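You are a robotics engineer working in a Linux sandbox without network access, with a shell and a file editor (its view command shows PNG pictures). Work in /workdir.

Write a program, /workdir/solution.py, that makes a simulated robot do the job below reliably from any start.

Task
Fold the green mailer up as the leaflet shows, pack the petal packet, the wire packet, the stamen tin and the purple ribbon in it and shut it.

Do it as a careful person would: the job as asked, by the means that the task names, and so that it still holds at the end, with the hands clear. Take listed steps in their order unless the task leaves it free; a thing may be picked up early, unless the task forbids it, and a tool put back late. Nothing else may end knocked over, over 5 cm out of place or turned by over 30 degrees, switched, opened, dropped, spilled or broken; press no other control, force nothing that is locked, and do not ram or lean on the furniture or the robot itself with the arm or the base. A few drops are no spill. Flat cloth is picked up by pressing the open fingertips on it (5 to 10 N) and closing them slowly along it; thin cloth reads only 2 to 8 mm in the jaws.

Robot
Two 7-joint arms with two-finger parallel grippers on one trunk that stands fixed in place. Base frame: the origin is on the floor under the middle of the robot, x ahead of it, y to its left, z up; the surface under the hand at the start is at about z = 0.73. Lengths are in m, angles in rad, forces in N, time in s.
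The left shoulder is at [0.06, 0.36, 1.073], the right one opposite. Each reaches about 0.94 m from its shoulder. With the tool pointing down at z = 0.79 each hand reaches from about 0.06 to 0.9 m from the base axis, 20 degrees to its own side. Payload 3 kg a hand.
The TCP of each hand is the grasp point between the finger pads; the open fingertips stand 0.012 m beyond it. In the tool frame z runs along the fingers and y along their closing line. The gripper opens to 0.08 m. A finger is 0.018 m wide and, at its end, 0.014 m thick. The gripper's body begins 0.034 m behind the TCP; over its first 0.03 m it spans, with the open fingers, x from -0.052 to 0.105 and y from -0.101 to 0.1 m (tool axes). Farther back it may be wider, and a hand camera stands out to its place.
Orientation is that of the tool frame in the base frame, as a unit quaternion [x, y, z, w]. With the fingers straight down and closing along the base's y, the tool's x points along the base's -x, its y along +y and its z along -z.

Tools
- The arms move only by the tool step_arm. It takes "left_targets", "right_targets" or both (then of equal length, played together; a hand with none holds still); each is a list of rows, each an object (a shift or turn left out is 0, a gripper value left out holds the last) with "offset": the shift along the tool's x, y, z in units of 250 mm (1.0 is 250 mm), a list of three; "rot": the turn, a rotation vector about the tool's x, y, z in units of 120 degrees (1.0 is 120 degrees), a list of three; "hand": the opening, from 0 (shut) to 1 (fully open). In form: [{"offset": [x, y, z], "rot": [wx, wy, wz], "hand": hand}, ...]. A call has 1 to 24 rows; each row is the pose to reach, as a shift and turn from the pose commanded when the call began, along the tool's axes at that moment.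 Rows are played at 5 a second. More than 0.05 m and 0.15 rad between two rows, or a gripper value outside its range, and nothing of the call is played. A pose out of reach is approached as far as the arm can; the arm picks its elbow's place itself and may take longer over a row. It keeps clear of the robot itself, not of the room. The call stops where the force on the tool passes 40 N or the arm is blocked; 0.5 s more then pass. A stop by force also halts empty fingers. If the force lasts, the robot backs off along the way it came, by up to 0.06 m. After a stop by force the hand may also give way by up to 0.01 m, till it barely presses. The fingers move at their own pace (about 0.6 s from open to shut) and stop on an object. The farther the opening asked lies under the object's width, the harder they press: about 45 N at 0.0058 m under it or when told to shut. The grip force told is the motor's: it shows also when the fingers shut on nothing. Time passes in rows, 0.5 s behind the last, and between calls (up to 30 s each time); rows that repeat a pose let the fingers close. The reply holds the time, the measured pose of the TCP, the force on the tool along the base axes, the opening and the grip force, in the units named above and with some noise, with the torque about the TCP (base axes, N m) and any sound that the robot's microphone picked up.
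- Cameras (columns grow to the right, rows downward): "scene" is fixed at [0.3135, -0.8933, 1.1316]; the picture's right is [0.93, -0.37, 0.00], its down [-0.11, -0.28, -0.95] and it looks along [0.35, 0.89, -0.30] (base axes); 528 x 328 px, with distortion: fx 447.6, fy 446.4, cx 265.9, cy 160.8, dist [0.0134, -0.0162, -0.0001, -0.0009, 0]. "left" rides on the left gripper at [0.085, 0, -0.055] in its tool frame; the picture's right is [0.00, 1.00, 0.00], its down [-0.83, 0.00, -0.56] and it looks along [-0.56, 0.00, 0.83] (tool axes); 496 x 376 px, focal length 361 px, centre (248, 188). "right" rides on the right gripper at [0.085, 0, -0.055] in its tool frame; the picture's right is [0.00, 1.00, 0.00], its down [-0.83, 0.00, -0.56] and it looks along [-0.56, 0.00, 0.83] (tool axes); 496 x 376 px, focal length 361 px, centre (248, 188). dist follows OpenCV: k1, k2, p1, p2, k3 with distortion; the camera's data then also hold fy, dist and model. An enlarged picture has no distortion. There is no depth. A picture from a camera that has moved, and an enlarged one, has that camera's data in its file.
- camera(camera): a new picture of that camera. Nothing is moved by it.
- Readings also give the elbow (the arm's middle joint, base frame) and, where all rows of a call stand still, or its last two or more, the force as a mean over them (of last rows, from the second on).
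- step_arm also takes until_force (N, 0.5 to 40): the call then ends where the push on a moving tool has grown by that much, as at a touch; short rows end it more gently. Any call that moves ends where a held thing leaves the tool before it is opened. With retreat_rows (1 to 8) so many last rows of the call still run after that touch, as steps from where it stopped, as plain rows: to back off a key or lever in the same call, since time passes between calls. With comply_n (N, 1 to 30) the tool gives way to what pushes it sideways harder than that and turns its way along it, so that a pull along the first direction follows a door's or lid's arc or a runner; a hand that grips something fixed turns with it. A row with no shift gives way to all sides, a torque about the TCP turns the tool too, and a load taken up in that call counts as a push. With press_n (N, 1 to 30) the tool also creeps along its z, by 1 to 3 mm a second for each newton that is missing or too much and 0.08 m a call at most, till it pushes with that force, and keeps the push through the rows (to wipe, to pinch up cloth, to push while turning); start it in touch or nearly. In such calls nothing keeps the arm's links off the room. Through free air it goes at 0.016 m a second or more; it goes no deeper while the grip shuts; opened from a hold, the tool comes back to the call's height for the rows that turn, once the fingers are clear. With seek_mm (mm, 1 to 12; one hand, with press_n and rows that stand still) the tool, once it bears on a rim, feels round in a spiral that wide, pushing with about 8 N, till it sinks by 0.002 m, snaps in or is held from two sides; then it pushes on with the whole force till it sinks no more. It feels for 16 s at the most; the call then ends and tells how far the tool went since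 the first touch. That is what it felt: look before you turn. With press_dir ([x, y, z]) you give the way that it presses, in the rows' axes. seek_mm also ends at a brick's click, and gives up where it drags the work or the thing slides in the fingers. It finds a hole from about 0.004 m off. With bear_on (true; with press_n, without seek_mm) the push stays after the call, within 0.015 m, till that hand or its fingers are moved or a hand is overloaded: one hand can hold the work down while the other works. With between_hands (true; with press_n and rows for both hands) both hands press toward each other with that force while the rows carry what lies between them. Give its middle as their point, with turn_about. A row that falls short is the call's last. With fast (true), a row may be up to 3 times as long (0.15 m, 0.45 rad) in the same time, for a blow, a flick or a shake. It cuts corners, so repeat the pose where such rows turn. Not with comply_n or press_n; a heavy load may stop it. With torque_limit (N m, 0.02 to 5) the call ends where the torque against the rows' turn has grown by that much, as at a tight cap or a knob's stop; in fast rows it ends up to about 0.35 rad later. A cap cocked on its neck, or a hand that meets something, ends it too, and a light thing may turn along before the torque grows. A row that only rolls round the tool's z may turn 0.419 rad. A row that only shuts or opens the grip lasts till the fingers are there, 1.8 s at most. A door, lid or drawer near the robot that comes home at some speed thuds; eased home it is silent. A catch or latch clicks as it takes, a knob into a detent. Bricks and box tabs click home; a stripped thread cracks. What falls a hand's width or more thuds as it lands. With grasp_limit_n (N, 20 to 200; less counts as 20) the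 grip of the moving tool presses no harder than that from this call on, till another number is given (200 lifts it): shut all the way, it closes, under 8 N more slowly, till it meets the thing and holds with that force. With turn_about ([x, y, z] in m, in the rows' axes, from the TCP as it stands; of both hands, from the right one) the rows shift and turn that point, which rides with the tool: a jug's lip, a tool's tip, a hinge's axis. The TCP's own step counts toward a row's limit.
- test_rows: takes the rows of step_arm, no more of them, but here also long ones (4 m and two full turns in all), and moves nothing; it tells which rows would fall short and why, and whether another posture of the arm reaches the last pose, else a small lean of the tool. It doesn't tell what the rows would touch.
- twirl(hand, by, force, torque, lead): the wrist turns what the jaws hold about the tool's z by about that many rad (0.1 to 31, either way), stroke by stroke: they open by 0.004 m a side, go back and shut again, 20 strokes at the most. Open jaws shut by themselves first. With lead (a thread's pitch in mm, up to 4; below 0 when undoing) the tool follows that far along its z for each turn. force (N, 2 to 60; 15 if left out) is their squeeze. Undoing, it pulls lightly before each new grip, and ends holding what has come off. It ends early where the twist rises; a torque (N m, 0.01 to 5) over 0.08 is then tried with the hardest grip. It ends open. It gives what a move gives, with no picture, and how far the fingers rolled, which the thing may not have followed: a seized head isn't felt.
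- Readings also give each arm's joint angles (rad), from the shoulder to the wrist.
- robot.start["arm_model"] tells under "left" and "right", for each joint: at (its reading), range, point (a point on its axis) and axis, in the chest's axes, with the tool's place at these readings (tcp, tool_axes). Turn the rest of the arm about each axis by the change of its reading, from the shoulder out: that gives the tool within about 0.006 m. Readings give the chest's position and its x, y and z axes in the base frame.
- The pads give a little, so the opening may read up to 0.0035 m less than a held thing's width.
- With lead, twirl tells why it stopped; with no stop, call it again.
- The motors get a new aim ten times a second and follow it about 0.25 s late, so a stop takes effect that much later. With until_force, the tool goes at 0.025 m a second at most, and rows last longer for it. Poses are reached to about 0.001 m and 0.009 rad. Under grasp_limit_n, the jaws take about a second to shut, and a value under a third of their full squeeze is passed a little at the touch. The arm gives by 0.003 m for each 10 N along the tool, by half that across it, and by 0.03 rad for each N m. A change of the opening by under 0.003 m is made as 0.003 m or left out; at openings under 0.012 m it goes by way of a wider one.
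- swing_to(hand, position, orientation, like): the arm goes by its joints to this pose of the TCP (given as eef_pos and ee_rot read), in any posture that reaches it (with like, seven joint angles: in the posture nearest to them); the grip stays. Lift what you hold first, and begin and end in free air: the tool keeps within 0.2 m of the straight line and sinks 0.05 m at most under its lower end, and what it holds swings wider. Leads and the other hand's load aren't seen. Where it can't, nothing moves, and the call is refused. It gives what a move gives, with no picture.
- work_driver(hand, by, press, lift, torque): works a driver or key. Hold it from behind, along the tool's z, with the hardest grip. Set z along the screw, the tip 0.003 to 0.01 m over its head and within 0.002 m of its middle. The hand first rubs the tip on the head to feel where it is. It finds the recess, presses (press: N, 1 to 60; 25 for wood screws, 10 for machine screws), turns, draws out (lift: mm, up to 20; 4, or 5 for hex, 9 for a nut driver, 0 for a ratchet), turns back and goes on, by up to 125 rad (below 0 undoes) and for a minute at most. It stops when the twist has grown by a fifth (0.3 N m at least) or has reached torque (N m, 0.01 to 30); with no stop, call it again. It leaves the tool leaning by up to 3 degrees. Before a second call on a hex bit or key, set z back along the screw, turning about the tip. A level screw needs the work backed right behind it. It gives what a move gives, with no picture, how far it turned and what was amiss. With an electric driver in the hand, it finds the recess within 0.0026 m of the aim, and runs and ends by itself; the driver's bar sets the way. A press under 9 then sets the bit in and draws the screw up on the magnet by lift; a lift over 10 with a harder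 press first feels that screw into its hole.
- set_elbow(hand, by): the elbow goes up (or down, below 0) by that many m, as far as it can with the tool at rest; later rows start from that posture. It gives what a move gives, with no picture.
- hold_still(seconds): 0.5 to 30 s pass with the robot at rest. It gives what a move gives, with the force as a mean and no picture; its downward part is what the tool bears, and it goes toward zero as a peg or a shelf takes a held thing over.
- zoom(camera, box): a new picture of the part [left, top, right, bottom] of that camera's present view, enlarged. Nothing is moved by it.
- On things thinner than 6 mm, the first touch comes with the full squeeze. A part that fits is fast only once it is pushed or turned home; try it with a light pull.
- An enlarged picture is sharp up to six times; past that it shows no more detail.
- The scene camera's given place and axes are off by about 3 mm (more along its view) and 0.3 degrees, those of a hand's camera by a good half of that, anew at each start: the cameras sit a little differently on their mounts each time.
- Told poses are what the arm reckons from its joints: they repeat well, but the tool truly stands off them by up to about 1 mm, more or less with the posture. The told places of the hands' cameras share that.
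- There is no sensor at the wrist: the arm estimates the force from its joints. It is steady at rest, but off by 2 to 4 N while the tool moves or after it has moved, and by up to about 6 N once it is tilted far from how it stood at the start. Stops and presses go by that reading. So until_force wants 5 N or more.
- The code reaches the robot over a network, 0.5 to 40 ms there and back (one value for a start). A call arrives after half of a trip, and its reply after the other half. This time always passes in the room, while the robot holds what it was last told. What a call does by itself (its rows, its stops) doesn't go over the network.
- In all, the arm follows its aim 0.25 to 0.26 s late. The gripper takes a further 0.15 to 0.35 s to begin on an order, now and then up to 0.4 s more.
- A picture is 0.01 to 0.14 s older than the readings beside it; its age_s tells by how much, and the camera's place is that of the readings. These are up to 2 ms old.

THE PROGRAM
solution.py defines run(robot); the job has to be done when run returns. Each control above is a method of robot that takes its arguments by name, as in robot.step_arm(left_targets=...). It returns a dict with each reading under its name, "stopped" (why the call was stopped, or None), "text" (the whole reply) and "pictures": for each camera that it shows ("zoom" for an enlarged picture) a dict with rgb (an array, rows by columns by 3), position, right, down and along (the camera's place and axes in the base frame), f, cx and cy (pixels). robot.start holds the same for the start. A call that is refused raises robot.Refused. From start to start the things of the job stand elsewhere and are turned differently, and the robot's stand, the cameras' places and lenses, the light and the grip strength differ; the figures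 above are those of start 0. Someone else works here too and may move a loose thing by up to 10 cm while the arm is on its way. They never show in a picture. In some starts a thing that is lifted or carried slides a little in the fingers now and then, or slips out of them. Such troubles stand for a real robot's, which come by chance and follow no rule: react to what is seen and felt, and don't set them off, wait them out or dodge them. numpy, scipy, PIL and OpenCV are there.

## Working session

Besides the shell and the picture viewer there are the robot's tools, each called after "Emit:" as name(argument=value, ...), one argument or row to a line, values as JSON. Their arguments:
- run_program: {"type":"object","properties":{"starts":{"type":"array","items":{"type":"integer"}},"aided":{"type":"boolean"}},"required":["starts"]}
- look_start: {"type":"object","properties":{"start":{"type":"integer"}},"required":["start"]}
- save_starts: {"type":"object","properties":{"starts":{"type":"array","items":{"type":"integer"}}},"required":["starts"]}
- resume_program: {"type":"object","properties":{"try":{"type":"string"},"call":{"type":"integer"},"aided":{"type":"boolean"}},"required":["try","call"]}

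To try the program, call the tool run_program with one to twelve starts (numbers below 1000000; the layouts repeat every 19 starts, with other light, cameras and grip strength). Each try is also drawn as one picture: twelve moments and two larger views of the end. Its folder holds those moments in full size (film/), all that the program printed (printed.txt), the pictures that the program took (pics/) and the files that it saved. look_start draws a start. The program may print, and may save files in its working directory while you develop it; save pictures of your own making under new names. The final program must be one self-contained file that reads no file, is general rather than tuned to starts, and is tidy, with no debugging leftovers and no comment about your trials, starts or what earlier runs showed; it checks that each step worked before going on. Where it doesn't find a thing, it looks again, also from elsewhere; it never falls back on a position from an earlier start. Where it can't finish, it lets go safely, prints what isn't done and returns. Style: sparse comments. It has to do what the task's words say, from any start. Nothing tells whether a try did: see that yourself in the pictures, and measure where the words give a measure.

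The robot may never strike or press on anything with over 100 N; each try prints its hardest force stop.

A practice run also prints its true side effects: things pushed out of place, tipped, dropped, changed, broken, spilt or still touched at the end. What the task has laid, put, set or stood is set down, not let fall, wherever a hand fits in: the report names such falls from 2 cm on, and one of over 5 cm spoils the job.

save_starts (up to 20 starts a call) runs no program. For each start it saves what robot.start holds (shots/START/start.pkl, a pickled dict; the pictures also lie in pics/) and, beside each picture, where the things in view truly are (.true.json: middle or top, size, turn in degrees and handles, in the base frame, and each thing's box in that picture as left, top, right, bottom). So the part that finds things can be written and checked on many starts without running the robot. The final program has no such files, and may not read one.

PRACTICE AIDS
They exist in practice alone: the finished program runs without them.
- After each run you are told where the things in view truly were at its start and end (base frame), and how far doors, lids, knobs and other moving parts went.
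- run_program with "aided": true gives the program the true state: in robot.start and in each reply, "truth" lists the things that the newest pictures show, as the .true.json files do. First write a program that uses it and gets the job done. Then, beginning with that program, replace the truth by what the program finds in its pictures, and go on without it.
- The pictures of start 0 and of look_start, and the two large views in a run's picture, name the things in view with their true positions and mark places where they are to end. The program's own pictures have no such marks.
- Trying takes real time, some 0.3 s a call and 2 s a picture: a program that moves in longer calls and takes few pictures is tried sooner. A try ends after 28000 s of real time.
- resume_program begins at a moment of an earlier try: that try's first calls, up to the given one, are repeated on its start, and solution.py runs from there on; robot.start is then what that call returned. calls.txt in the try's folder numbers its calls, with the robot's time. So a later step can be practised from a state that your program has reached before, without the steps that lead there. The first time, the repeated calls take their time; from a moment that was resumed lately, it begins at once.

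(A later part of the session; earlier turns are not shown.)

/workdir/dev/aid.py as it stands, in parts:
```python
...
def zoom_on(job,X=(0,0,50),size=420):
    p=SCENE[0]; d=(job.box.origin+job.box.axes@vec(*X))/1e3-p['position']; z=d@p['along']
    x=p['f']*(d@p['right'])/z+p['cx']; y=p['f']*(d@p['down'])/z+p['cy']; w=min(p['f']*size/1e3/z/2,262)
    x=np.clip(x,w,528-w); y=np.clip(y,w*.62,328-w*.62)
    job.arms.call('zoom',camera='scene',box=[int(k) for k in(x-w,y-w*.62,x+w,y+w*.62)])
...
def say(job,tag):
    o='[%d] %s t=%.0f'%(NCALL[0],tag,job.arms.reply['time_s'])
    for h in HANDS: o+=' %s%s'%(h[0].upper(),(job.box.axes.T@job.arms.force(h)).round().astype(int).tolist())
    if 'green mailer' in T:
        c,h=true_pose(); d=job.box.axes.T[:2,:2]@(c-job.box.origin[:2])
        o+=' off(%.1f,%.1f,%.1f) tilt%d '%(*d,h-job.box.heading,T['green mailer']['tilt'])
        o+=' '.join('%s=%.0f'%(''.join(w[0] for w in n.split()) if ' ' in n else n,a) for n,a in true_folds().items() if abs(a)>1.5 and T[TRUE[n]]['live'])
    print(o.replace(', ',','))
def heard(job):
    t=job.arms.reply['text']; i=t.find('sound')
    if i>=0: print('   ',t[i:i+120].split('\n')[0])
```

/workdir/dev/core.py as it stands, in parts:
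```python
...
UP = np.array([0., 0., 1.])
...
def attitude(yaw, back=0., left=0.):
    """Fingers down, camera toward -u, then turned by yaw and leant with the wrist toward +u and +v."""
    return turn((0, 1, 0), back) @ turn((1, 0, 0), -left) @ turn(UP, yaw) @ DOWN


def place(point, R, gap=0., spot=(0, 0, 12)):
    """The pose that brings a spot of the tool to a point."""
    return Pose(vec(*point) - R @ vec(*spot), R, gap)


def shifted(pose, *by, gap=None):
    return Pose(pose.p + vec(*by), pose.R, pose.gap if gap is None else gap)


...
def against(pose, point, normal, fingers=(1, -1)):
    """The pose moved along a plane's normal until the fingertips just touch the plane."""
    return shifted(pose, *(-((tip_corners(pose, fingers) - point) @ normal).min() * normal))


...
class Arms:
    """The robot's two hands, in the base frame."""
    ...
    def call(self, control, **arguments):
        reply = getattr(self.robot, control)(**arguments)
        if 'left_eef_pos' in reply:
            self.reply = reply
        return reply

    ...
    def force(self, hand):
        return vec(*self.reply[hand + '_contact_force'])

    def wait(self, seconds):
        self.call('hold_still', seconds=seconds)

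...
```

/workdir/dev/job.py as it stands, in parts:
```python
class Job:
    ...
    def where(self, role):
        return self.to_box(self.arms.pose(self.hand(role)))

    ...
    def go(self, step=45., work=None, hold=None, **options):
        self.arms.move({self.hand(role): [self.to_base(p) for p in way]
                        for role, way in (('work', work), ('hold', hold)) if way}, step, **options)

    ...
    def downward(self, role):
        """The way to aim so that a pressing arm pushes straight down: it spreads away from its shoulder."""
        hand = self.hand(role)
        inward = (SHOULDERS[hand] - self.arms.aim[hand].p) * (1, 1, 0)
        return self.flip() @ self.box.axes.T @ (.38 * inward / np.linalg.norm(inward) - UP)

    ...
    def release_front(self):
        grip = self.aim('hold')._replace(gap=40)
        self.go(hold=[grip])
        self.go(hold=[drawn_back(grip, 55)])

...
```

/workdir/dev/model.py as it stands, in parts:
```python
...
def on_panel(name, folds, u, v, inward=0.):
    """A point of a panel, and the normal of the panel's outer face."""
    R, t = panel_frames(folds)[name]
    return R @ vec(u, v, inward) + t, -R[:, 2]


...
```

```bash
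cd /workdir && cat runs/037*/printed.txt | cut -c1-260; dev/sheet 037 zoom 4 400; cat runs/037*/calls.txt | cut -c1-140 | tail -25
```

```text
[1] look t=119 L[1,0,0] R[2,-2,1] off(0.0,0.0,0.0) tilt0 front=38 back=41 lfe=-2
[9] dwell t=136 L[-6,2,8] R[1,-1,19] off(1.7,-0.1,-0.7) tilt0 front=145 back=36 lfe=-23 rfe=-23
[12] == overfold_front t=139 L[-1,0,0] R[0,0,0] off(1.4,-0.1,-0.6) tilt0 front=84 back=36 lfe=-9 rfe=-9
[13] look t=139 L[-1,0,0] R[0,0,0] off(0.0,0.0,0.0) tilt0 front=84 back=36 lfe=-9 rfe=-9
[18] held t=146 L[4,-3,20] R[0,-2,1] off(-0.0,-0.2,-0.1) tilt0 front=84 lfe=-9
[21] dwell t=161 L[2,-2,21] R[6,-1,7] off(-2.5,0.0,-0.7) tilt0 front=84 back=143 lfe=-9 lbe=-16 rbe=-16
[23] rest t=169 L[2,-1,22] R[0,1,1] off(-2.5,0.1,-0.7) tilt0 front=84 back=83 lfe=-9 lbe=-4
[25] == overfold_back t=170 L[1,0,0] R[0,0,1] off(-2.5,0.6,-0.5) tilt0 front=84 back=83 lfe=-9 lbe=-4
[26] look t=170 L[1,0,0] R[0,0,1] off(0.0,0.0,0.0) tilt0 front=84 back=83 lfe=-9 lbe=-4
[32] == shift t=177 L[-1,-1,-1] R[0,-1,0] off(-1.3,-0.1,0.1) tilt0 front=88 back=80 lfe=-9 lbe=-4 rfe=-9
[33] ready t=180 L[-2,-1,-1] R[0,-1,0] off(-1.1,-0.3,-0.0) tilt0 front=88 back=79 lfe=-9 lbe=-4 rbe=-4
[34] ear t=182 L[-1,2,0] R[0,-1,0] off(-0.7,-0.0,0.2) tilt0 front=88 back=92 lfe=-9 rbe=48
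[35] ear t=185 L[0,1,-2] R[-1,0,0] off(-0.0,0.2,0.0) tilt0 front=88 lfe=-9 rfe=-9 rbe=101
[36] ear t=186 L[0,0,-2] R[0,-2,1] off(-0.4,-0.1,0.2) tilt0 front=88 back=77 lfe=-9 rfe=-9 rbe=157
[37] dwell t=193 L[0,0,-2] R[0,-2,1] off(-0.4,-0.1,0.2) tilt0 front=88 back=77 lfe=-9 rfe=-9 rbe=157
[39] rest t=196 L[0,0,-2] R[0,2,-1] off(-1.3,-0.9,-0.2) tilt0 front=88 lfe=-9 lbe=-4 rbe=92
[40] == fold_back_ear t=196 L[0,0,-2] R[0,2,-1] off(-1.3,-0.9,-0.2) tilt0 front=88 lfe=-9 lbe=-4 rbe=92
[43] dwell t=208 L[0,0,-3] R[1,0,0] off(-1.2,-0.5,0.0) tilt0 front=88 lfe=-9 rfe=147 rbe=92
[45] rest t=210 L[0,0,-3] R[0,-1,-1] off(-0.6,-0.1,0.2) tilt0 front=88 lfe=-9 rfe=86 rbe=92
[46] == fold_front_ear t=210 L[0,0,-3] R[0,-1,-1] off(-0.8,-0.3,0.2) tilt0 front=88 lfe=-9 rfe=86 rbe=92
[52] == swap t=219 L[0,0,1] R[0,-2,0] off(0.8,-1.1,-0.0) tilt0 front=88 back=75 rfe=86 rbe=92
[53] ready t=222 L[0,1,-1] R[0,0,0] off(0.8,-1.0,-0.2) tilt0 front=88 back=75 lbe=-4 rfe=86 rbe=92
[54] ear t=225 L[2,2,1] R[0,-1,0] off(0.7,-1.0,-0.1) tilt0 front=88 lbe=49 rfe=86 rbe=92
[55] ear t=228 L[1,1,3] R[1,0,0] off(1.3,-1.7,-0.3) tilt0 front=87 lfe=-9 lbe=98 rfe=86 rbe=92
[56] ear t=230 L[0,2,3] R[1,0,0] off(1.5,-1.9,-0.5) tilt0 front=87 lfe=-9 lbe=154 rfe=86 rbe=92
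[57] dwell t=237 L[0,2,3] R[1,0,0] off(1.5,-1.9,-0.5) tilt0 front=87 lfe=-9 lbe=153 rfe=86 rbe=92
[59] rest t=239 L[1,2,0] R[0,0,0] off(0.6,-1.4,-0.2) tilt0 front=88 lbe=90 rfe=86 rbe=92
[60] == fold_back_ear t=239 L[1,2,0] R[0,0,0] off(0.8,-1.4,-0.1) tilt0 front=88 lbe=90 rfe=86 rbe=92
[63] dwell t=252 L[1,0,1] R[0,-2,0] off(0.5,-1.1,0.2) tilt0 front=88 lfe=150 lbe=90 rfe=86 rbe=92
[65] rest t=253 L[1,0,1] R[0,-2,0] off(0.7,-1.1,-0.1) tilt0 front=88 lfe=88 lbe=90 rfe=86 rbe=92
[66] == fold_front_ear t=253 L[1,0,1] R[0,-2,0] off(0.8,-1.2,-0.1) tilt0 front=88 lfe=88 lbe=90 rfe=86 rbe=92
[68] tipped t=257 L[1,-1,-2] R[0,-1,-1] off(0.8,-4.4,0.5) tilt12 front=80 back=76 rfe=86 rbe=92 ro=5 rt=2 ri=2
[69] under t=258 L[2,0,-2] R[1,-2,-1] off(1.4,-5.0,0.5) tilt12 front=79 back=76 lfe=88 lo=2 rfe=86 rbe=92 ro=5 rt=2
[71] down t=260 L[2,2,0] R[-1,-2,1] off(0.9,-1.6,0.0) tilt0 front=87 lfe=88 lbe=90 lo=24 lt=11 li=10 rfe=86 rbe=92
[72] up t=263 L[0,1,0] R[0,-1,1] off(0.9,-1.2,0.0) tilt0 front=87 lfe=89 lbe=90 lo=84 lt=7 li=7 rfe=86 rbe=92
[74] roll 60 w42.0 t=264 L[1,-1,2] R[-1,1,0] off(0.9,-0.8,-0.0) tilt0 front=87 lfe=90 lbe=94 lo=90 lt=46 li=13 rfe=86 rbe=92
[75] roll 90 w47.5 t=266 L[0,0,1] R[0,0,-1] off(0.3,-1.1,0.1) tilt0 front=88 lfe=90 lbe=98 lo=90 lt=68 li=21 rfe=86 rbe=92
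[77] roll 120 w44.6 t=268 L[-1,-2,2] R[1,1,-1] off(0.6,-1.0,0.2) tilt0 front=88 back=77 lfe=90 lbe=96 lo=90 lt=60 li=60 rfe=86 rbe=92
[78] roll 150 w29.5 t=269 L[0,-2,7] R[1,0,-1] off(0.7,-1.1,-0.1) tilt0 front=88 back=77 lfe=89 lbe=91 lo=89 lt=52 li=96 rfe=86 rbe=92
[80] SETBACK a hand was stopped: stopped in row 2 (left hand): the held thing left the tool; the commanded pose is now the  t=270 L[1,0,2] R[1,0,-1] off(0.2,-0.5,0.1) tilt0 front=88 back=78 lfe=90 lbe=89 lo=90 lt=50 li=112 rfe=86 rbe=92
/workdir/runs/037_start0 19
131 236.6 s hold_still
132 236.7 s zoom
133 239.3 s step_arm
134 239.4 s zoom
135 241.7 s step_arm
136 245.0 s step_arm
137 251.5 s hold_still
138 251.6 s zoom
139 253.4 s step_arm
140 253.5 s zoom
141 255.4 s step_arm
142 256.9 s step_arm
143 258.4 s step_arm
144 258.4 s zoom
145 260.4 s step_arm
146 262.7 s step_arm
147 262.7 s zoom
148 264.4 s step_arm
149 266.2 s step_arm
150 266.2 s zoom
151 267.9 s step_arm
152 269.0 s step_arm
153 269.0 s zoom
154 270.3 s step_arm
155 270.3 s zoom
```

View /tmp/s.png

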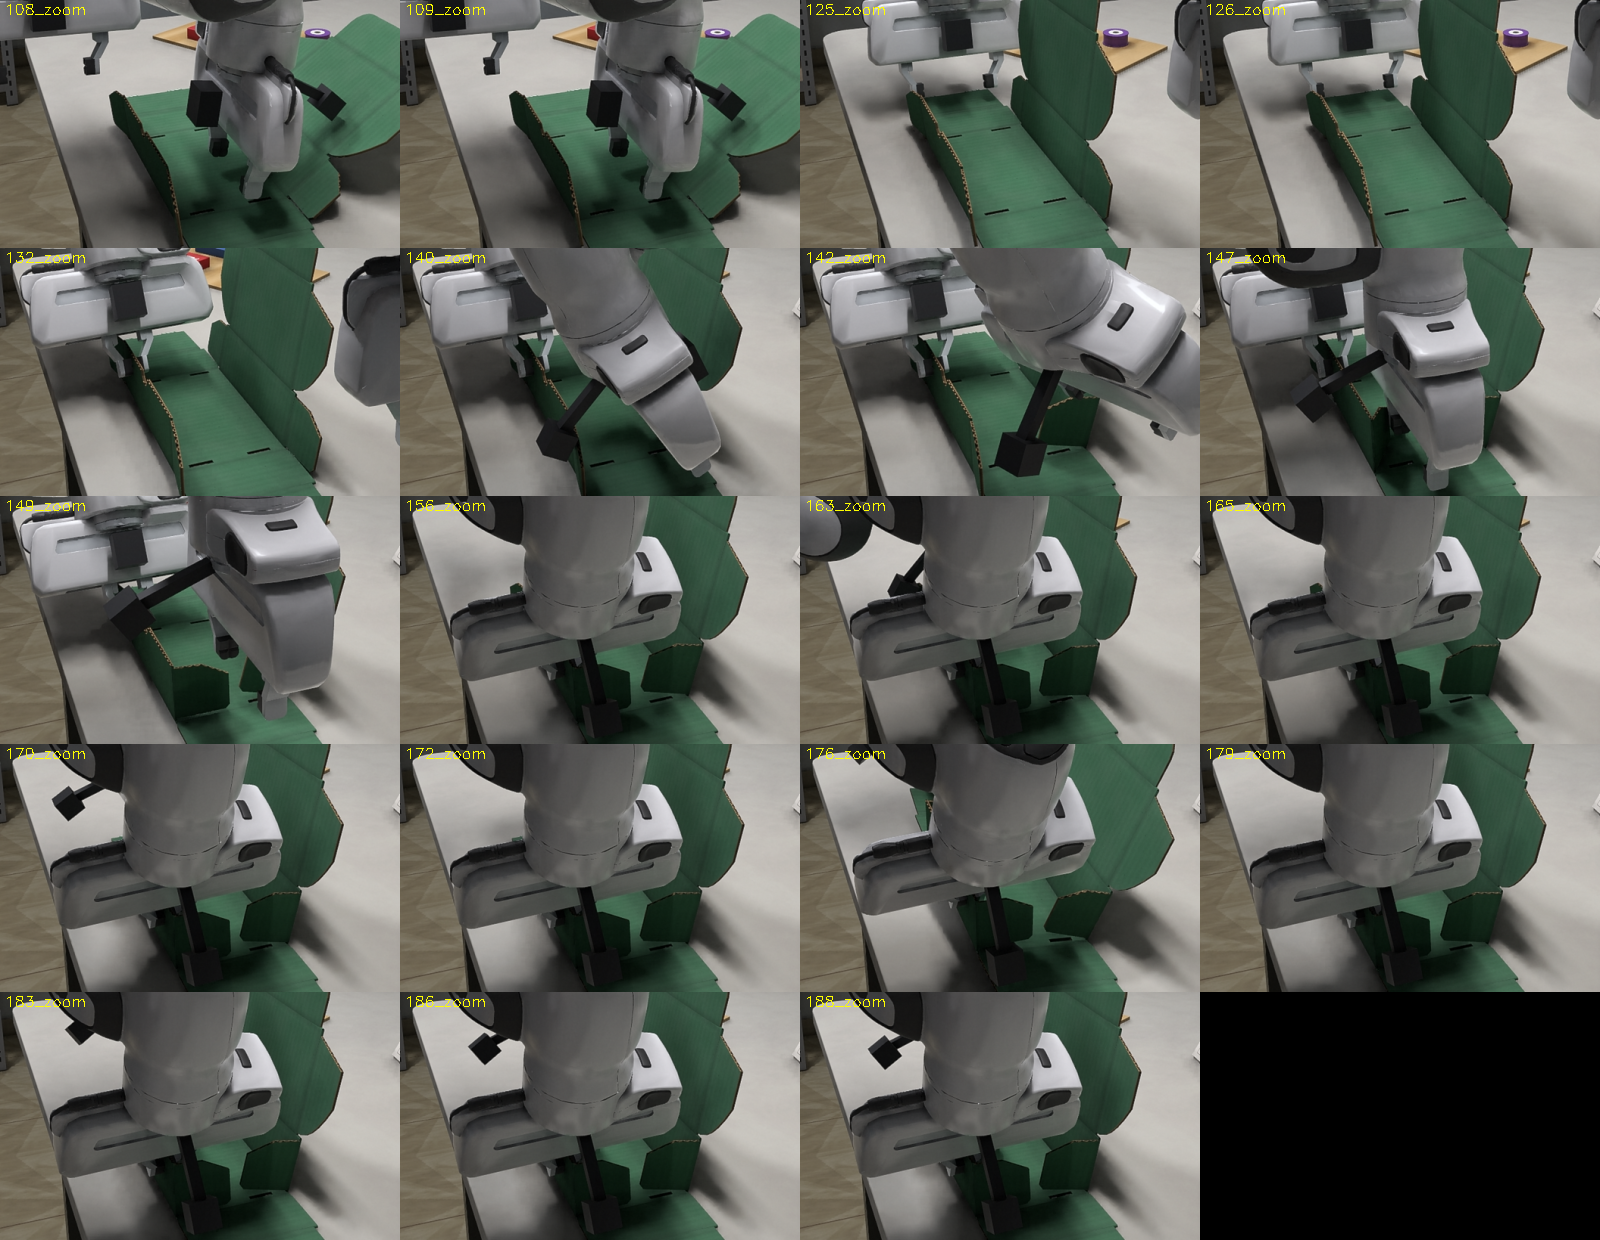

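```bash
cd /workdir && cat > dev/x1.py <<'E'
def on_face(outer, roll):
    top=min(roll*.75,60)
    folds = {'right outer': outer, 'right top': top, 'right inner': roll-top}
    point, normal = on_panel('right inner', folds, -8, -np.interp(roll, (60, 120), (204.5, 198)), -1.5)
    R, gap = attitude(0, 0, -np.interp(roll, (0, 60, 130, 150), (30, 25, 15, 0))), min(70, roll * .7)
    pose = against(place(point, R, gap, (0, gap / 2 + np.interp(roll, (30, 110), (13, 0)), 12)), point, normal, (1,))
    return pose
def go_on(j,**k):
    for i in range(3):
        try: return j.go(**k)
        except Setback as e:
            say(j,'stop %s'%e); heard(j)
            if 'left the tool' not in str(e): raise
            k={r:w[-1:] for r,w in k.items() if r in('work','hold')}
def lock(j):
    j.side='left'
    for seq in(range(10,61,10),(70,80,90),(100,110,120),(130,140,150)):
        go_on(j,work=[on_face(90, a) for a in seq]); say(j,'roll %d w%.1f'%(seq[-1],j.where('work').gap)); heard(j)
    print(j.where('work').p.round())
    p=place((-8,-93,22),attitude(0),50)
    go_on(j,work=[p]); say(j,'astride'); heard(j)
    j.arms.call('camera',camera='right'); zoom_on(j)
    go_on(j,work=[p._replace(gap=22)]); say(j,'w22'); heard(j)
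    go_on(j,work=[p._replace(gap=0)]); say(j,'pinched w%.1f'%j.where('work').gap); print(j.arms.reply['text'])
    j.arms.call('camera',camera='right'); zoom_on(j)
    go_on(j,work=[shifted(p,0,0,-2,gap=0)]); say(j,'down'); heard(j)
    go_on(j,work=[shifted(p,0,0,-4,gap=0)]); say(j,'down'); heard(j)
    go_on(j,work=[shifted(p,0,0,-4,gap=36)]); say(j,'opened'); heard(j)
    go_on(j,work=[shifted(p,0,0,70,gap=36)]); say(j,'rest')
    j.arms.call('camera',camera='right');j.arms.call('camera',camera='left')
E
dev/b "lock" dev/x1.py
```

```text
(no output)
```

Emit:
resume_program(
  try="037_start0",
  call=147,
  aided=true,
)

```text
start 0: the program ran to its end; ended at 278 s after 20 calls; force stops 0; side effects: parcel front is still touched; picture: runs/038_start0/film.png
truly, at the start (base frame, m): green mailer middle [0.522, -0.161, 0.731], turned -87.0 degrees; petal packet middle [0.67, 0.237, 0.745], turned 120.0 degrees; green mailer inside top [0.526, -0.161, 0.733], turned -87.0 degrees; wire packet middle [0.743, 0.28, 0.744], turned 120.0 degrees; stamen tin middle [0.741, 0.117, 0.745], turned 30.0 degrees; purple ribbon middle [0.814, 0.16, 0.745], turned -150.0 degrees; green mailer right back ear middle [0.613, -0.273, 0.731], turned to 0.0 degrees (shut 90.0, open 0.0); green mailer right lid wing middle [0.698, -0.257, 0.731], turned to 0.0 degrees (shut 90.0, open 0.0); green mailer back wall middle [0.608, -0.156, 0.731], turned to -0.0 degrees (shut 90.0, open 0.0); green mailer right outer wall middle [0.529, -0.286, 0.731], turned to -0.0 degrees (shut 90.0, open 0.0); green mailer lid middle [0.691, -0.151, 0.731], turned to -0.0 degrees (shut 90.0, open 0.0); green mailer right wall top middle [0.531, -0.318, 0.731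], turned to 0.0 degrees (shut 90.0, open 0.0); green mailer right inner wall middle [0.533, -0.35, 0.731], turned to 0.0 degrees (shut 90.0, open 0.0); green mailer tuck flap middle [0.771, -0.146, 0.731], turned to -0.0 degrees (shut 90.0, open 0.0); green mailer right front ear middle [0.445, -0.283, 0.731], turned to -0.0 degrees (shut 90.0, open 0.0); green mailer left lid wing middle [0.686, -0.045, 0.731], turned to 0.0 degrees (shut 90.0, open 0.0)
truly, at the end (base frame, m): green mailer middle [0.535, -0.234, 0.732], turned -90.0 degrees; green mailer inside top [0.539, -0.234, 0.733], turned -90.0 degrees; green mailer left inner wall middle [0.535, -0.128, 0.796], turned to 69.7 degrees (shut 90.0, open 0.0); green mailer right front ear middle [0.503, -0.328, 0.76], turned to 86.3 degrees (shut 90.0, open 0.0); green mailer front wall middle [0.478, -0.234, 0.761], turned to 87.8 degrees (shut 90.0, open 0.0); green mailer left wall top middle [0.534, -0.102, 0.781], turned to 34.9 degrees (shut 90.0, open 0.0); green mailer left front ear middle [0.502, -0.141, 0.761], turned to 88.1 degrees (shut 90.0, open 0.0); green mailer left outer wall middle [0.535, -0.12, 0.755], turned to 51.4 degrees (shut 90.0, open 0.0); green mailer left lid wing middle [0.61, -0.128, 0.844], turned to 0.0 degrees (shut 90.0, open 0.0); green mailer right outer wall middle [0.536, -0.359, 0.732], turned to 0.7 degrees (shut 90.0, open 0.0); green mailer right back ear middle [0.572, -0.325, 0.763], turned to 91.9 degrees (shut 90.0, open 0.0); green mailer right wall top middle [0.536, -0.391, 0.732], turned to 1.2 degrees (shut 90.0, open 0.0); green mailer lid middle [0.611, -0.234, 0.843], turned to 0.2 degrees (shut 90.0, open 0.0); green mailer back wall middle [0.597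, -0.234, 0.76], turned to 80.4 degrees (shut 90.0, open 0.0); green mailer right inner wall middle [0.536, -0.423, 0.734], turned to 1.3 degrees (shut 90.0, open 0.0); green mailer right lid wing middle [0.611, -0.34, 0.844], turned to 0.7 degrees (shut 90.0, open 0.0)
truly, parts that move: green mailer right back ear turns from 90 (shut) to 0 (open) degrees: 0 at the start, -15.8 to 157 on the way, 91.9 at the end; green mailer right lid wing turns from 90 (shut) to 0 (open) degrees: 0 at the start, 0 to 0.8 on the way, 0.7 at the end; green mailer back wall turns from 90 (shut) to 0 (open) degrees: -0 at the start, -0 to 143.3 on the way, 80.4 at the end; green mailer right outer wall turns from 90 (shut) to 0 (open) degrees: -0 at the start, -0 to 4.8 on the way, 0.7 at the end; green mailer lid turns from 90 (shut) to 0 (open) degrees: -0 at the start, -0.3 to 1.3 on the way, 0.2 at the end; green mailer right wall top turns from 90 (shut) to 0 (open) degrees: 0 at the start, 0 to 2 on the way, 1.2 at the end; green mailer right inner wall turns from 90 (shut) to 0 (open) degrees: 0 at the start, 0 to 1.6 on the way, 1.3 at the end; green mailer tuck flap turns from 90 (shut) to 0 (open) degrees: -0 at the start, -0 to -0 on the way, 0 at the end
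1] off(0.0,0.0,0.0) tilt0 front=87 back=76 lfe=89 lo=84 rfe=86 rbe=92
[2] roll 60 w42.0 t=264 L[1,-1,2] R[1,2,0] off(-0.3,0.6,0.1) tilt0 front=87 back=76 lfe=90 lo=90 rfe=86 rbe=92
[3] roll 90 w62.9 t=266 L[0,-1,2] R[1,2,0] off(-0.6,0.6,0.2) tilt0 front=88 back=77 lfe=89 lo=88 rfe=86 rbe=92
[4] roll 120 w69.8 t=267 L[0,-1,2] R[1,0,0] off(-0.2,0.5,0.1) tilt0 front=88 back=77 lfe=89 lo=87 rfe=86 rbe=92
[5] roll 150 w70.1 t=268 L[-1,-4,6] R[2,3,-1] off(-0.8,2.2,0.3) tilt0 front=88 back=77 lfe=89 lo=88 rfe=86 rbe=92
[  -9. -103.   44.]
[6] astride t=269 L[1,-3,2] R[1,3,0] off(-1.0,2.3,0.6) tilt0 front=88 back=77 lfe=89 lo=89 rfe=86 rbe=92
[9] stop a hand was stopped: stopped in row 1 (left hand): the held thing left the tool; the commanded pose is now the  t=271 L[1,-3,3] R[0,3,-1] off(-1.7,3.9,0.9) tilt0 front=88 back=78 lfe=90 lo=89 rfe=86 rbe=92
[10] w22 t=272 L[-1,-7,3] R[1,6,-1] off(-0.9,4.9,0.7) tilt0 front=88 back=78 lfe=90 lo=89 rfe=86 rbe=92
[11] pinched w8.6 t=274 L[1,-1,1] R[1,0,0] off(-0.6,2.2,0.3) tilt0 front=88 back=79 lfe=90 lo=90 rfe=86 rbe=92
time_s: 273.6
left_eef_pos: [0.5285, -0.1414, 0.763]
left_ee_rot: [0.0, 1.0, 0.004, 0.001]
left_contact_force: [1.1, -0.7, 0.9]
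left_mean force: [0.57, -2.74, 2.24]
left_wrist_torque: [0.11, 0.01, 0.03]
left_gripper_width: 0.0086
left_finger_force: 45.1
left_joint angles: [1.351, 1.011, -0.637, 1.56, 0.742, 0.831, 0.421]
left_elbow: [0.1739, 0.0751, 1.185]
right_eef_pos: [0.4777, -0.2934, 0.7744]
right_ee_rot: [0.687, -0.678, -0.172, -0.195]
right_contact_force: [0.8, 0.0, -0.2]
right_mean force: [1.14, 2.17, -0.69]
right_wrist_torque: [-0.07, 0.02, -0.17]
right_gripper_width: 0.0026
right_finger_force: 45.3
right_joint angles: [0.133, 0.363, -0.049, 2.505, 1.262, 0.565, -2.683]
right_elbow: [0.248, -0.3391, 1.339]
left joints allow a turn about the tool's z of: [4.887, -1.745]
chest position: [0.0, 0.0002, 1.073]
chest axes: [[1.0, 0.0, 0.0], [0.0, 1.0, 0.0], [0.0, 0.0, 1.0]]
[14] down t=274 L[-1,1,5] R[2,-1,-1] off(-0.4,1.7,0.1) tilt0 front=88 back=80 lfe=90 lo=90 rfe=86 rbe=92
[15] down t=275 L[-1,2,8] R[2,-2,-2] off(-0.5,1.5,0.1) tilt0 front=88 back=80 lfe=90 lo=90 rfe=86 rbe=92
[16] opened t=277 L[1,-1,2] R[0,0,0] off(-0.8,2.7,0.4) tilt0 front=88 back=81 lfe=90 lo=89 rfe=86 rbe=92
[17] rest t=278 L[0,-1,2] R[0,-1,0] off(-0.8,2.2,0.3) tilt0 front=88 back=80 lfe=88 lo=51 rfe=86 rbe=92
[20] == lock t=278 L[0,-1,2] R[0,-1,0] off(-0.9,2.1,0.4) tilt0 front=88 back=80 lfe=88 lo=51 lt=35 li=70 rfe=86 rbe=92
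```

```bash
cd /workdir; ls runs/038_start0 runs/038_start0/pics | head -60; python3 - <<'E'
import glob,cv2,numpy as np
fs=[f for f in sorted(glob.glob('/workdir/runs/038_start0/pics/*.png'))][-9:]
ims=[]
for f in fs:
    i=cv2.imread(f); i=cv2.resize(i,(496,376)); cv2.putText(i,f.split('/')[-1],(4,14),0,.5,(0,255,255),1); ims.append(i)
cv2.imwrite('/tmp/s.png',np.vstack([np.hstack(ims[i:i+3]) for i in range(0,9,3)]))
E
```

```text
runs/038_start0:
calls.txt
film
film.png
pics
printed.txt
solution.py

runs/038_start0/pics:
181_zoom.json
181_zoom.png
182_scene.json
182_scene.png
188_right.json
188_right.png
189_zoom.json
189_zoom.png
193_right.json
193_right.png
194_zoom.json
194_zoom.png
200_right.json
200_right.png
201_left.json
201_left.png
202_zoom.json
202_zoom.png
```

View /tmp/s.png

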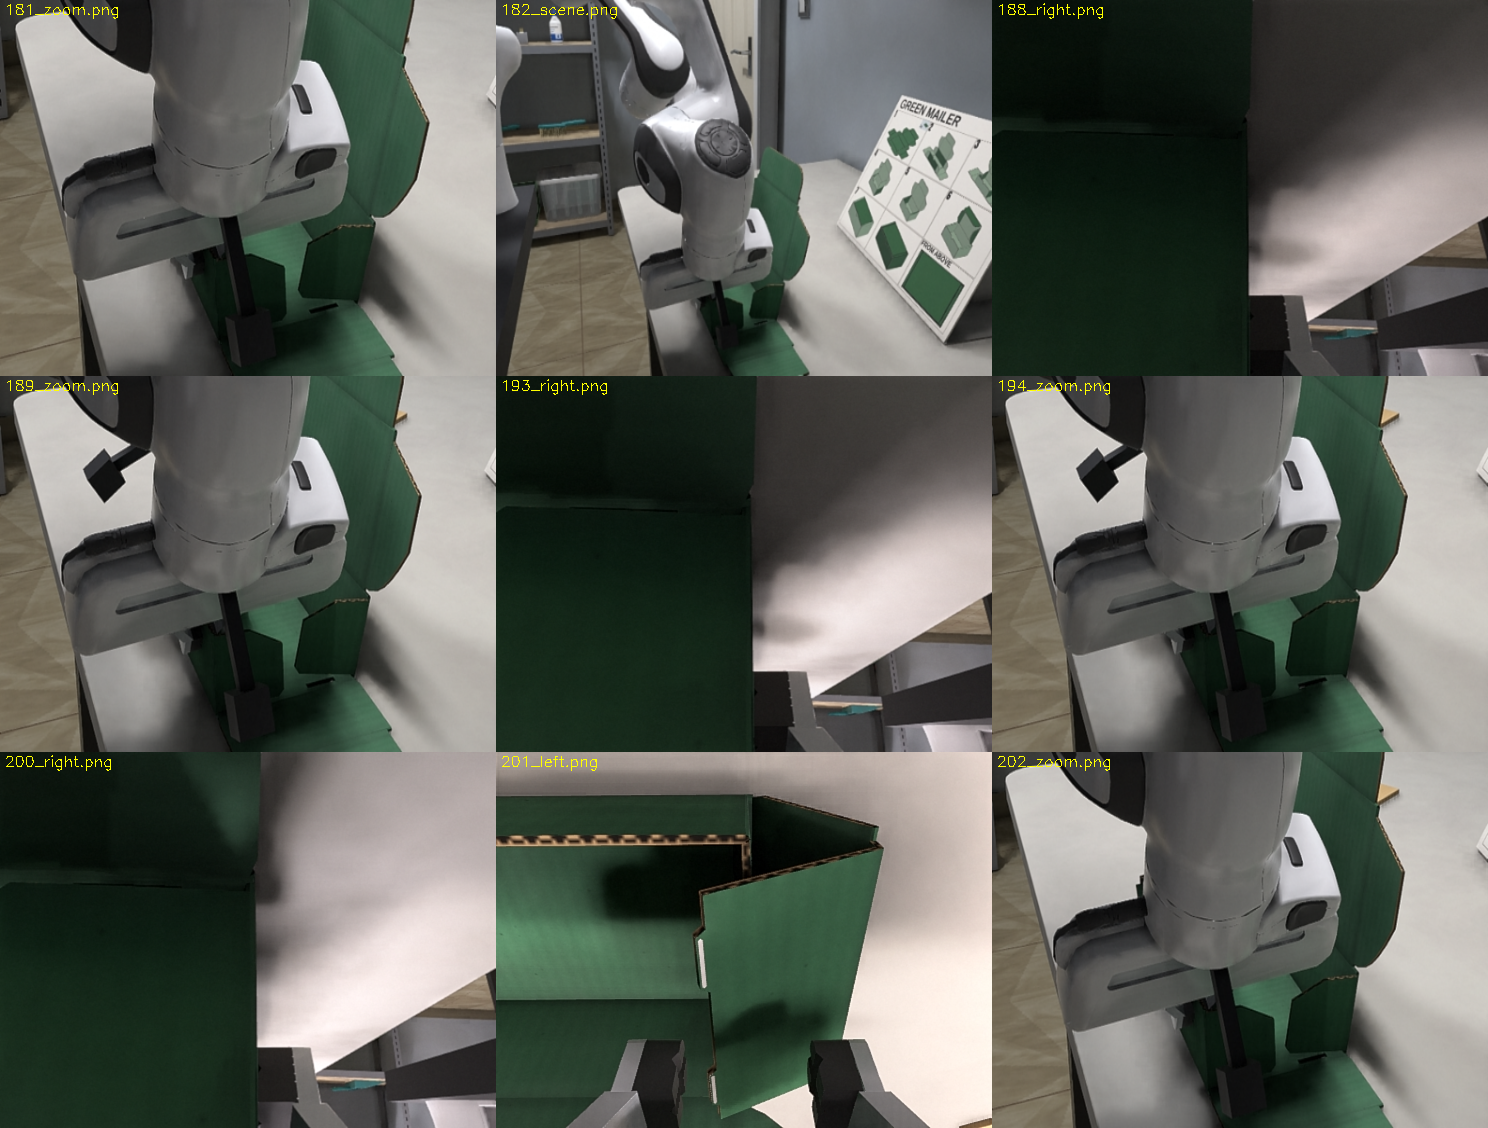

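```bash
cd /workdir && python3 - <<'E'
import cv2,numpy as np
ims=[]
for n in ('188','193'):
    i=cv2.imread('runs/038_start0/pics/%s_right.png'%n)[60:200,0:280].astype(float)
    i=(np.clip(i/50,0,1)**.7*255).astype(np.uint8); ims.append(cv2.resize(i,None,fx=4,fy=4,interpolation=cv2.INTER_CUBIC))
cv2.imwrite('/tmp/s.png',np.vstack(ims))
E
grep -n -i "click\|sound" runs/038_start0/printed.txt | head; python3 -c "
import json;d=json.load(open('/workdir/shots/0/pics/000_right.true.json'));print(json.dumps(d)[:2500])"
```

```text
{"time_s": 0.0, "things": [{"name": "green mailer", "centre": [0.522, -0.161, 0.731], "size": [0.191, 0.113, 0.003], "yaw": -87.0, "tilt": 0, "foot_top_z": [0.73, 0.733]}, {"name": "petal packet", "centre": [0.67, 0.237, 0.745], "size": [0.07, 0.045, 0.018], "yaw": 120.0, "tilt": 0, "foot_top_z": [0.736, 0.754]}, {"name": "green mailer inside", "top": [0.526, -0.161, 0.733], "size": [0.147, 0.086], "yaw": -87.0}, {"name": "wire packet", "centre": [0.743, 0.28, 0.744], "size": [0.085, 0.026, 0.017], "yaw": 120.0, "tilt": 0, "foot_top_z": [0.736, 0.753]}, {"name": "stamen tin", "centre": [0.741, 0.117, 0.745], "size": [0.043, 0.043, 0.018], "yaw": 30.0, "tilt": 0, "foot_top_z": [0.736, 0.754]}, {"name": "purple ribbon", "centre": [0.814, 0.16, 0.745], "size": [0.04, 0.038, 0.018], "yaw": -150.0, "tilt": 0, "foot_top_z": [0.736, 0.754]}, {"name": "green mailer right back ear", "centre": [0.613, -0.273, 0.731], "handles": [[0.61, -0.293, 0.731]], "moves": "turns", "axis": [-1.0, -0.06, 0.0], "pivot": [0.614, -0.248, 0.731], "now": 0.0, "shut_open": [90.0, 0.0], "box": [194, 0, 259, 57]}, {"name": "green mailer right lid wing", "centre": [0.698, -0.257, 0.731], "handles": [[0.711, -0.276, 0.731]], "moves": "turns", "axis": [-1.0, -0.06, 0.0], "pivot":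 [0.695, -0.236, 0.731], "now": 0.0, "shut_open": [90.0, 0.0], "box": [220, 62, 270, 158]}, {"name": "green mailer back wall", "centre": [0.608, -0.156, 0.731], "moves": "turns", "axis": [0.06, -1.0, 0.0], "pivot": [0.578, -0.158, 0.731], "now": -0.0, "shut_open": [90.0, 0.0], "box": [257, 0, 478, 60]}, {"name": "green mailer right outer wall", "centre": [0.529, -0.286, 0.731], "moves": "turns", "axis": [-1.0, -0.06, 0.0], "pivot": [0.528, -0.257, 0.731], "now": -0.0, "shut_open": [90.0, 0.0]}, {"name": "green mailer lid", "centre": [0.691, -0.151, 0.731], "moves": "turns", "axis": [0.06, -1.0, 0.0], "pivot": [0.636, -0.154, 0.731], "now": -0.0, "shut_open": [90.0, 0.0], "box": [266, 47, 457, 164]}, {"name": "green mailer right wall top", "centre": [0.531, -0.318, 0.731], "moves": "turns", "axis": [-1.0, -0.06, 0.0], "pivot": [0.531, -0.315, 0.731], "now": 0.0, "shut_open": [90.0, 0.0]}, {"name": "green mailer right inner wall", "centre": [0.533, -0.35, 0.731], "handles": [[0.535, -0.371, 0.731]], "moves": "turns", "axis": [-1.0, -0.06, 0.0], "pivot": [0.532, -0.321, 0.731], "now": 0.0, "shut_open": [90.0, 0.0]}, {"name": "green mailer tuck flap", "centre": [0.771, -0.146, 0.731], "handles": [[0.789, -0.145, 0.731]
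```

View /tmp/s.png

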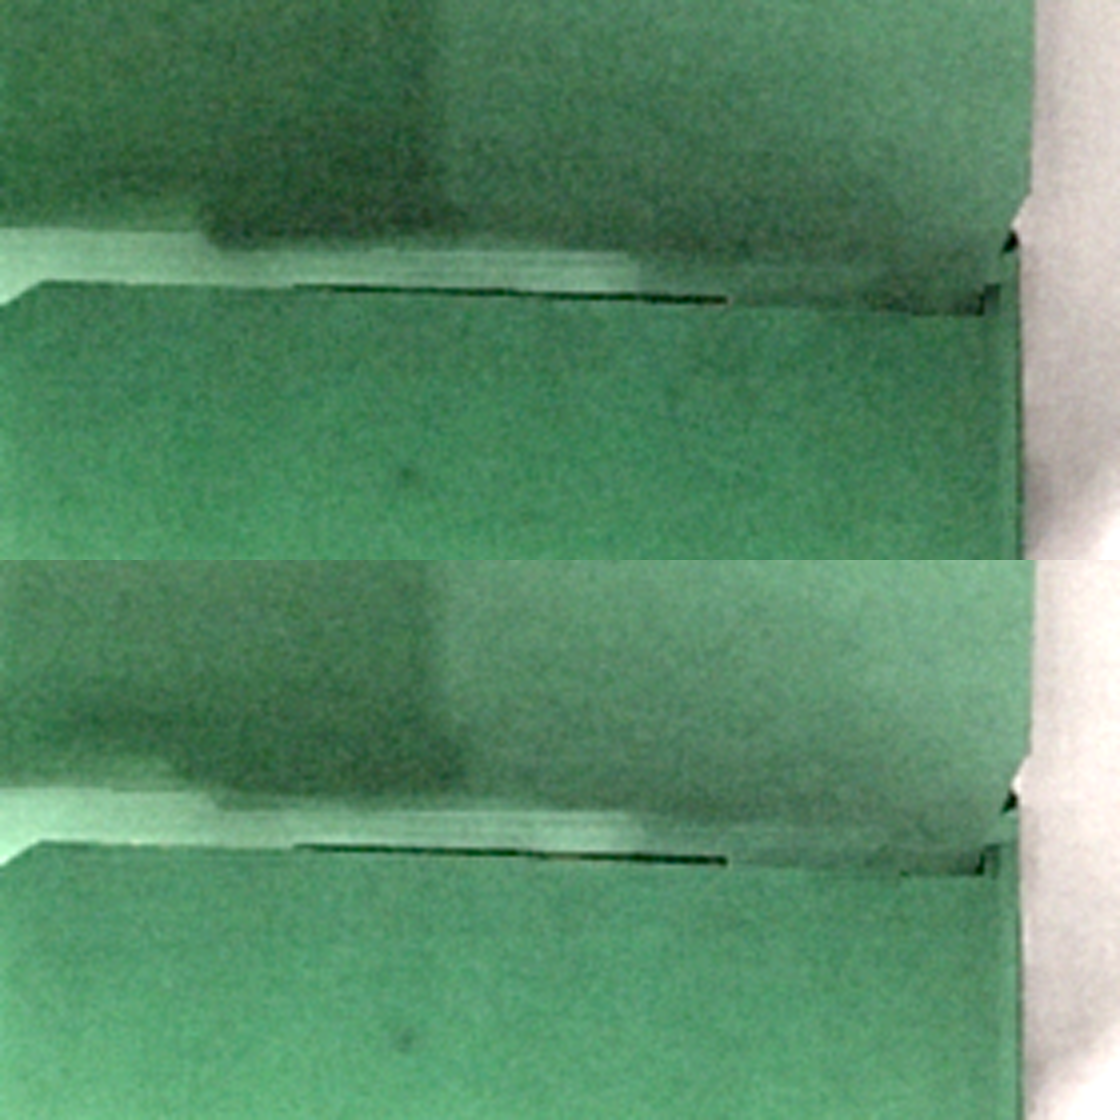

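```bash
cd /workdir && python3 - <<'E'
s=open('dev/aid.py').read()
i=s.index('def heard')
s=s[:i]+'''def heard(job): pass
STD=('time_s','left_','right_','left joints','right joints','chest ')
_call2=Arms.call
def _odd(self,control,**k):
    r=_call2(self,control,**k)
    if control not in('camera','zoom'):
        for l in r.get('text','').split('\\n'):
            if l.strip() and not l.startswith(STD): print('    >',NCALL[0],l[:150])
    return r
Arms.call=_odd
'''
open('dev/aid.py','w').write(s)
s=open('dev/x1.py').read()
s=s[:s.index('def lock')]+'''def lock(j):
    j.side='left'; zoom_on(j,(0,100,70),150)
    for seq in(range(10,61,10),(70,80,90),(100,110,120),(130,140,150)):
        go_on(j,work=[on_face(90, a) for a in seq]); say(j,'roll %d w%.1f'%(seq[-1],j.where('work').gap))
    j.release_front()
    j.go(hold=[place((-20,200,130),attitude(-90,0,20),80)])
    p=place((-8,-93,24),attitude(0),50)
    go_on(j,work=[p]); say(j,'astride')
    go_on(j,work=[p._replace(gap=22)]); say(j,'w22')
    go_on(j,work=[p._replace(gap=0)]); say(j,'pinched w%.1f'%j.where('work').gap)
    j.go(hold=[place((0,60,90),attitude(90,0,15),80)])
    j.arms.call('camera',camera='right'); zoom_on(j,(0,100,70),150)
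    go_on(j,work=[p._replace(gap=12)]); say(j,'w%.1f'%j.where('work').gap)
    for d in(3,6,8,10,12):
        go_on(j,work=[shifted(p,0,0,-d,gap=12)]); say(j,'down %d z%.1f'%(d,j.where('work').p[2]))
        if j.force('work')[2]>22: break
    j.arms.call('camera',camera='right'); zoom_on(j,(0,100,70),150)
    go_on(j,work=[shifted(p,0,0,-d,gap=0)]); say(j,'pinched w%.1f'%j.where('work').gap)
    go_on(j,work=[shifted(p,0,0,-d,gap=36)]); say(j,'opened')
    go_on(j,work=[shifted(p,0,0,70,gap=36)]); say(j,'rest')
    j.arms.call('camera',camera='right');j.arms.call('camera',camera='left')
'''
open('dev/x1.py','w').write(s)
E
dev/b "lock" dev/x1.py
```

```text
(no output)
```

Emit:
resume_program(
  try="037_start0",
  call=147,
  aided=true,
)

```text
start 0: the program ran to its end; ended at 289 s after 28 calls; force stops 1, the hardest at 41 N; side effects: parcel right front ear is still touched; parcel left side is still touched; parcel left inner is still touched; parcel right dust is still touched; picture: runs/039_start0/film.png
truly, at the start (base frame, m): green mailer middle [0.522, -0.161, 0.731], turned -87.0 degrees; petal packet middle [0.67, 0.237, 0.745], turned 120.0 degrees; green mailer inside top [0.526, -0.161, 0.733], turned -87.0 degrees; wire packet middle [0.743, 0.28, 0.744], turned 120.0 degrees; stamen tin middle [0.741, 0.117, 0.745], turned 30.0 degrees; purple ribbon middle [0.814, 0.16, 0.745], turned -150.0 degrees; green mailer right back ear middle [0.613, -0.273, 0.731], turned to 0.0 degrees (shut 90.0, open 0.0); green mailer right lid wing middle [0.698, -0.257, 0.731], turned to 0.0 degrees (shut 90.0, open 0.0); green mailer back wall middle [0.608, -0.156, 0.731], turned to -0.0 degrees (shut 90.0, open 0.0); green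 mailer right outer wall middle [0.529, -0.286, 0.731], turned to -0.0 degrees (shut 90.0, open 0.0); green mailer lid middle [0.691, -0.151, 0.731], turned to -0.0 degrees (shut 90.0, open 0.0); green mailer right wall top middle [0.531, -0.318, 0.731], turned to 0.0 degrees (shut 90.0, open 0.0); green mailer right inner wall middle [0.533, -0.35, 0.731], turned to 0.0 degrees (shut 90.0, open 0.0); green mailer tuck flap middle [0.771, -0.146, 0.731], turned to -0.0 degrees (shut 90.0, open 0.0); green mailer right front ear middle [0.445, -0.283, 0.731], turned to -0.0 degrees (shut 90.0, open 0.0); green mailer left lid wing middle [0.686, -0.045, 0.731], turned to 0.0 degrees (shut 90.0, open 0.0)
truly, at the end (base frame, m): green mailer middle [0.542, -0.213, 0.789], turned -89.0 degrees; green mailer inside top [0.546, -0.212, 0.79], turned -89.0 degrees; green mailer left inner wall middle [0.541, -0.127, 0.806], turned to 115.1 degrees (shut 90.0, open 0.0); green mailer left outer wall middle [0.54, -0.113, 0.795], turned to 90.6 degrees (shut 90.0, open 0.0); green mailer left front ear middle [0.507, -0.118, 0.797], turned to 93.4 degrees (shut 90.0, open 0.0); green mailer right outer wall middle [0.544, -0.334, 0.817], turned to -1.9 degrees (shut 90.0, open 0.0); green mailer right front ear middle [0.511, -0.292, 0.839], turned to 98.4 degrees (shut 90.0, open 0.0); green mailer left wall top middle [0.541, -0.108, 0.826], turned to 41.5 degrees (shut 90.0, open 0.0); green mailer right back ear middle [0.579, -0.293, 0.838], turned to 93.5 degrees (shut 90.0, open 0.0); green mailer right wall top middle [0.545, -0.366, 0.823], turned to -1.2 degrees (shut 90.0, open 0.0); green mailer right inner wall middle [0.546, -0.397, 0.829], turned to -1.2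 degrees (shut 90.0, open 0.0); green mailer front wall middle [0.484, -0.207, 0.818], turned to 85.8 degrees (shut 90.0, open 0.0); green mailer back wall middle [0.602, -0.205, 0.815], turned to 83.7 degrees (shut 90.0, open 0.0); green mailer right lid wing middle [0.62, -0.287, 0.921], turned to -13.1 degrees (shut 90.0, open 0.0); green mailer lid middle [0.613, -0.185, 0.896], turned to 1.2 degrees (shut 90.0, open 0.0); leaflet middle [0.945, -0.286, 0.863], turned -100.0 degrees
truly, parts that move: green mailer right back ear turns from 90 (shut) to 0 (open) degrees: 0 at the start, 0 to 129.2 on the way, 93.5 at the end; green mailer right lid wing turns from 90 (shut) to 0 (open) degrees: 0 at the start, -20 to 0.7 on the way, -13.1 at the end; green mailer back wall turns from 90 (shut) to 0 (open) degrees: -0 at the start, -0 to 83.7 on the way, 83.7 at the end; green mailer right outer wall turns from 90 (shut) to 0 (open) degrees: -0 at the start, -2.4 to 0.9 on the way, -1.9 at the end; green mailer lid turns from 90 (shut) to 0 (open) degrees: -0 at the start, -10.7 to 1.2 on the way, 1.2 at the end; green mailer right wall top turns from 90 (shut) to 0 (open) degrees: 0 at the start, -1.2 to 1.2 on the way, -1.2 at the end; green mailer right inner wall turns from 90 (shut) to 0 (open) degrees: 0 at the start, -1.2 to 1.3 on the way, -1.2 at the end; green mailer tuck flap turns from 90 (shut) to 0 (open) degrees: -0 at the start, -0 to -0 on the way, -0 at the end
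8 t=267 L[0,-1,2] R[0,1,-1] off(-0.3,0.2,0.1) tilt0 front=88 back=77 lfe=89 lo=88 lt=60 li=59 rfe=86 rbe=92
[6] roll 150 w70.1 t=268 L[-1,-4,5] R[1,3,-1] off(-1.0,1.8,0.5) tilt0 front=88 back=77 lfe=89 lo=88 lt=55 li=89 rfe=86 rbe=92
[10] astride t=274 L[0,0,1] R[0,-1,1] off(-0.8,18.3,-0.3) tilt0 front=85 back=78 lfe=89 lo=87 lt=53 li=79 rfe=86 rbe=92
[11] w22 t=275 L[0,0,1] R[0,-1,2] off(-0.2,18.3,0.5) tilt20 front=84 back=78 lfe=89 lo=89 lt=43 li=114 rfe=86 rbe=92
[12] pinched w33.8 t=275 L[0,0,1] R[0,-1,2] off(-0.0,18.6,0.5) tilt21 front=84 back=78 lfe=89 lo=90 lt=42 li=115 rfe=86 rbe=92
[17] w31.4 t=282 L[3,23,0] R[-4,-23,6] off(4.2,24.3,0.3) tilt23 front=85 back=80 lfe=91 lbe=90 lo=90 lt=36 li=124 rfe=118 rbe=112 rw=-10 ro=-2
[18] down 3 z29.0 t=282 L[3,23,1] R[-5,-24,5] off(4.3,23.9,0.2) tilt23 front=85 back=80 lfe=91 lbe=90 lo=90 lt=36 li=124 rfe=118 rbe=114 rw=-10 ro=-2
[19] down 6 z28.1 t=283 L[3,24,1] R[-6,-25,6] off(4.3,24.1,0.3) tilt24 front=86 back=80 lfe=91 lbe=90 lo=90 lt=36 li=124 rfe=118 rbe=115 rw=-10 ro=-2
[20] down 8 z27.7 t=284 L[2,25,4] R[-4,-22,4] off(4.2,23.9,0.3) tilt24 front=86 back=80 lfe=91 lbe=90 lo=90 lt=36 li=125 rfe=118 rbe=115 rw=-10 ro=-2
[21] down 10 z27.6 t=285 L[0,26,8] R[-4,-22,4] off(4.2,23.9,0.3) tilt24 front=86 back=80 lfe=91 lbe=90 lo=90 lt=36 li=125 rfe=118 rbe=115 rw=-10 ro=-2
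[22] down 12 z27.6 t=285 L[-1,27,12] R[-4,-22,5] off(4.3,23.6,0.2) tilt24 front=86 back=80 lfe=91 lbe=90 lo=90 lt=36 li=125 rfe=118 rbe=116 rw=-10 ro=-2
[25] pinched w31.2 t=286 L[0,26,12] R[-4,-22,5] off(4.7,23.5,0.0) tilt24 front=86 back=80 lfe=91 lbe=90 lo=90 lt=36 li=125 rfe=118 rbe=116 rw=-10 ro=-2
[26] opened t=288 L[2,23,12] R[-5,-22,7] off(4.5,23.3,-0.3) tilt24 front=86 back=80 lfe=90 lbe=91 lo=90 lt=44 li=116 rfe=119 rbe=120 rw=-10 ro=-2
    > 27 stops so far: 1, the hardest at 41 N
    > 27 stopped in row 2 (right hand): the force on the tool passed its limit at 41 N (the readings are from after the stop) (hand on the other arm); the comm
[27] stop a hand was stopped: stopped in row 2 (right hand): the force on the tool passed its limit at 41 N (the reading t=289 L[1,7,0] R[-1,-6,4] off(6.1,28.7,1.1) tilt14 front=86 back=84 lfe=93 lbe=92 lo=91 lt=41 li=115 rfe=98 rbe=94 rw=-13 ro=-2
[27] SETBACK a hand was stopped: stopped in row 2 (right hand): the force on the tool passed its limit at 41 N (the reading t=289 L[1,7,0] R[-1,-6,4] off(6.1,28.7,1.1) tilt14 front=86 back=84 lfe=93 lbe=92 lo=91 lt=41 li=115 rfe=98 rbe=94 rw=-13 ro=-2
```

```bash
cd /workdir && python3 - <<'E'
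s=open('dev/x1.py').read()
s=s[:s.index('def lock')]+'''def lock(j):
    j.side='left'; zoom_on(j,(0,100,70),150)
    for seq in(range(10,61,10),(70,80,90),(100,110,120),(130,140,150)):
        go_on(j,work=[on_face(90, a) for a in seq]); say(j,'roll %d w%.1f'%(seq[-1],j.where('work').gap))
    p=place((-8,-92.5,24),attitude(0),40)
    go_on(j,work=[p]); say(j,'astride')
    go_on(j,work=[p._replace(gap=22)]); say(j,'w22')
    go_on(j,work=[p._replace(gap=13)]); say(j,'w%.1f'%j.where('work').gap)
    w=j.downward('work')
    for d in(3,6,8,10,12,14,16):
        q=shifted(p,*(w*max(0,d-5)-UP*min(d,5)),gap=13)
        go_on(j,work=[q]); say(j,'down %d z%.1f'%(d,j.where('work').p[2]))
        if j.force('work')[2]>22: break
    go_on(j,work=[q._replace(gap=0)]); say(j,'pinched w%.1f'%j.where('work').gap)
    j.arms.wait(1); say(j,'wait')
    go_on(j,work=[q._replace(gap=36)]); say(j,'opened')
    go_on(j,work=[shifted(p,0,0,70,gap=36)]); say(j,'rest')
    j.arms.call('camera',camera='left')
'''
open('dev/x1.py','w').write(s)
E
dev/b "lock" dev/x1.py
```

```text
(no output)
```

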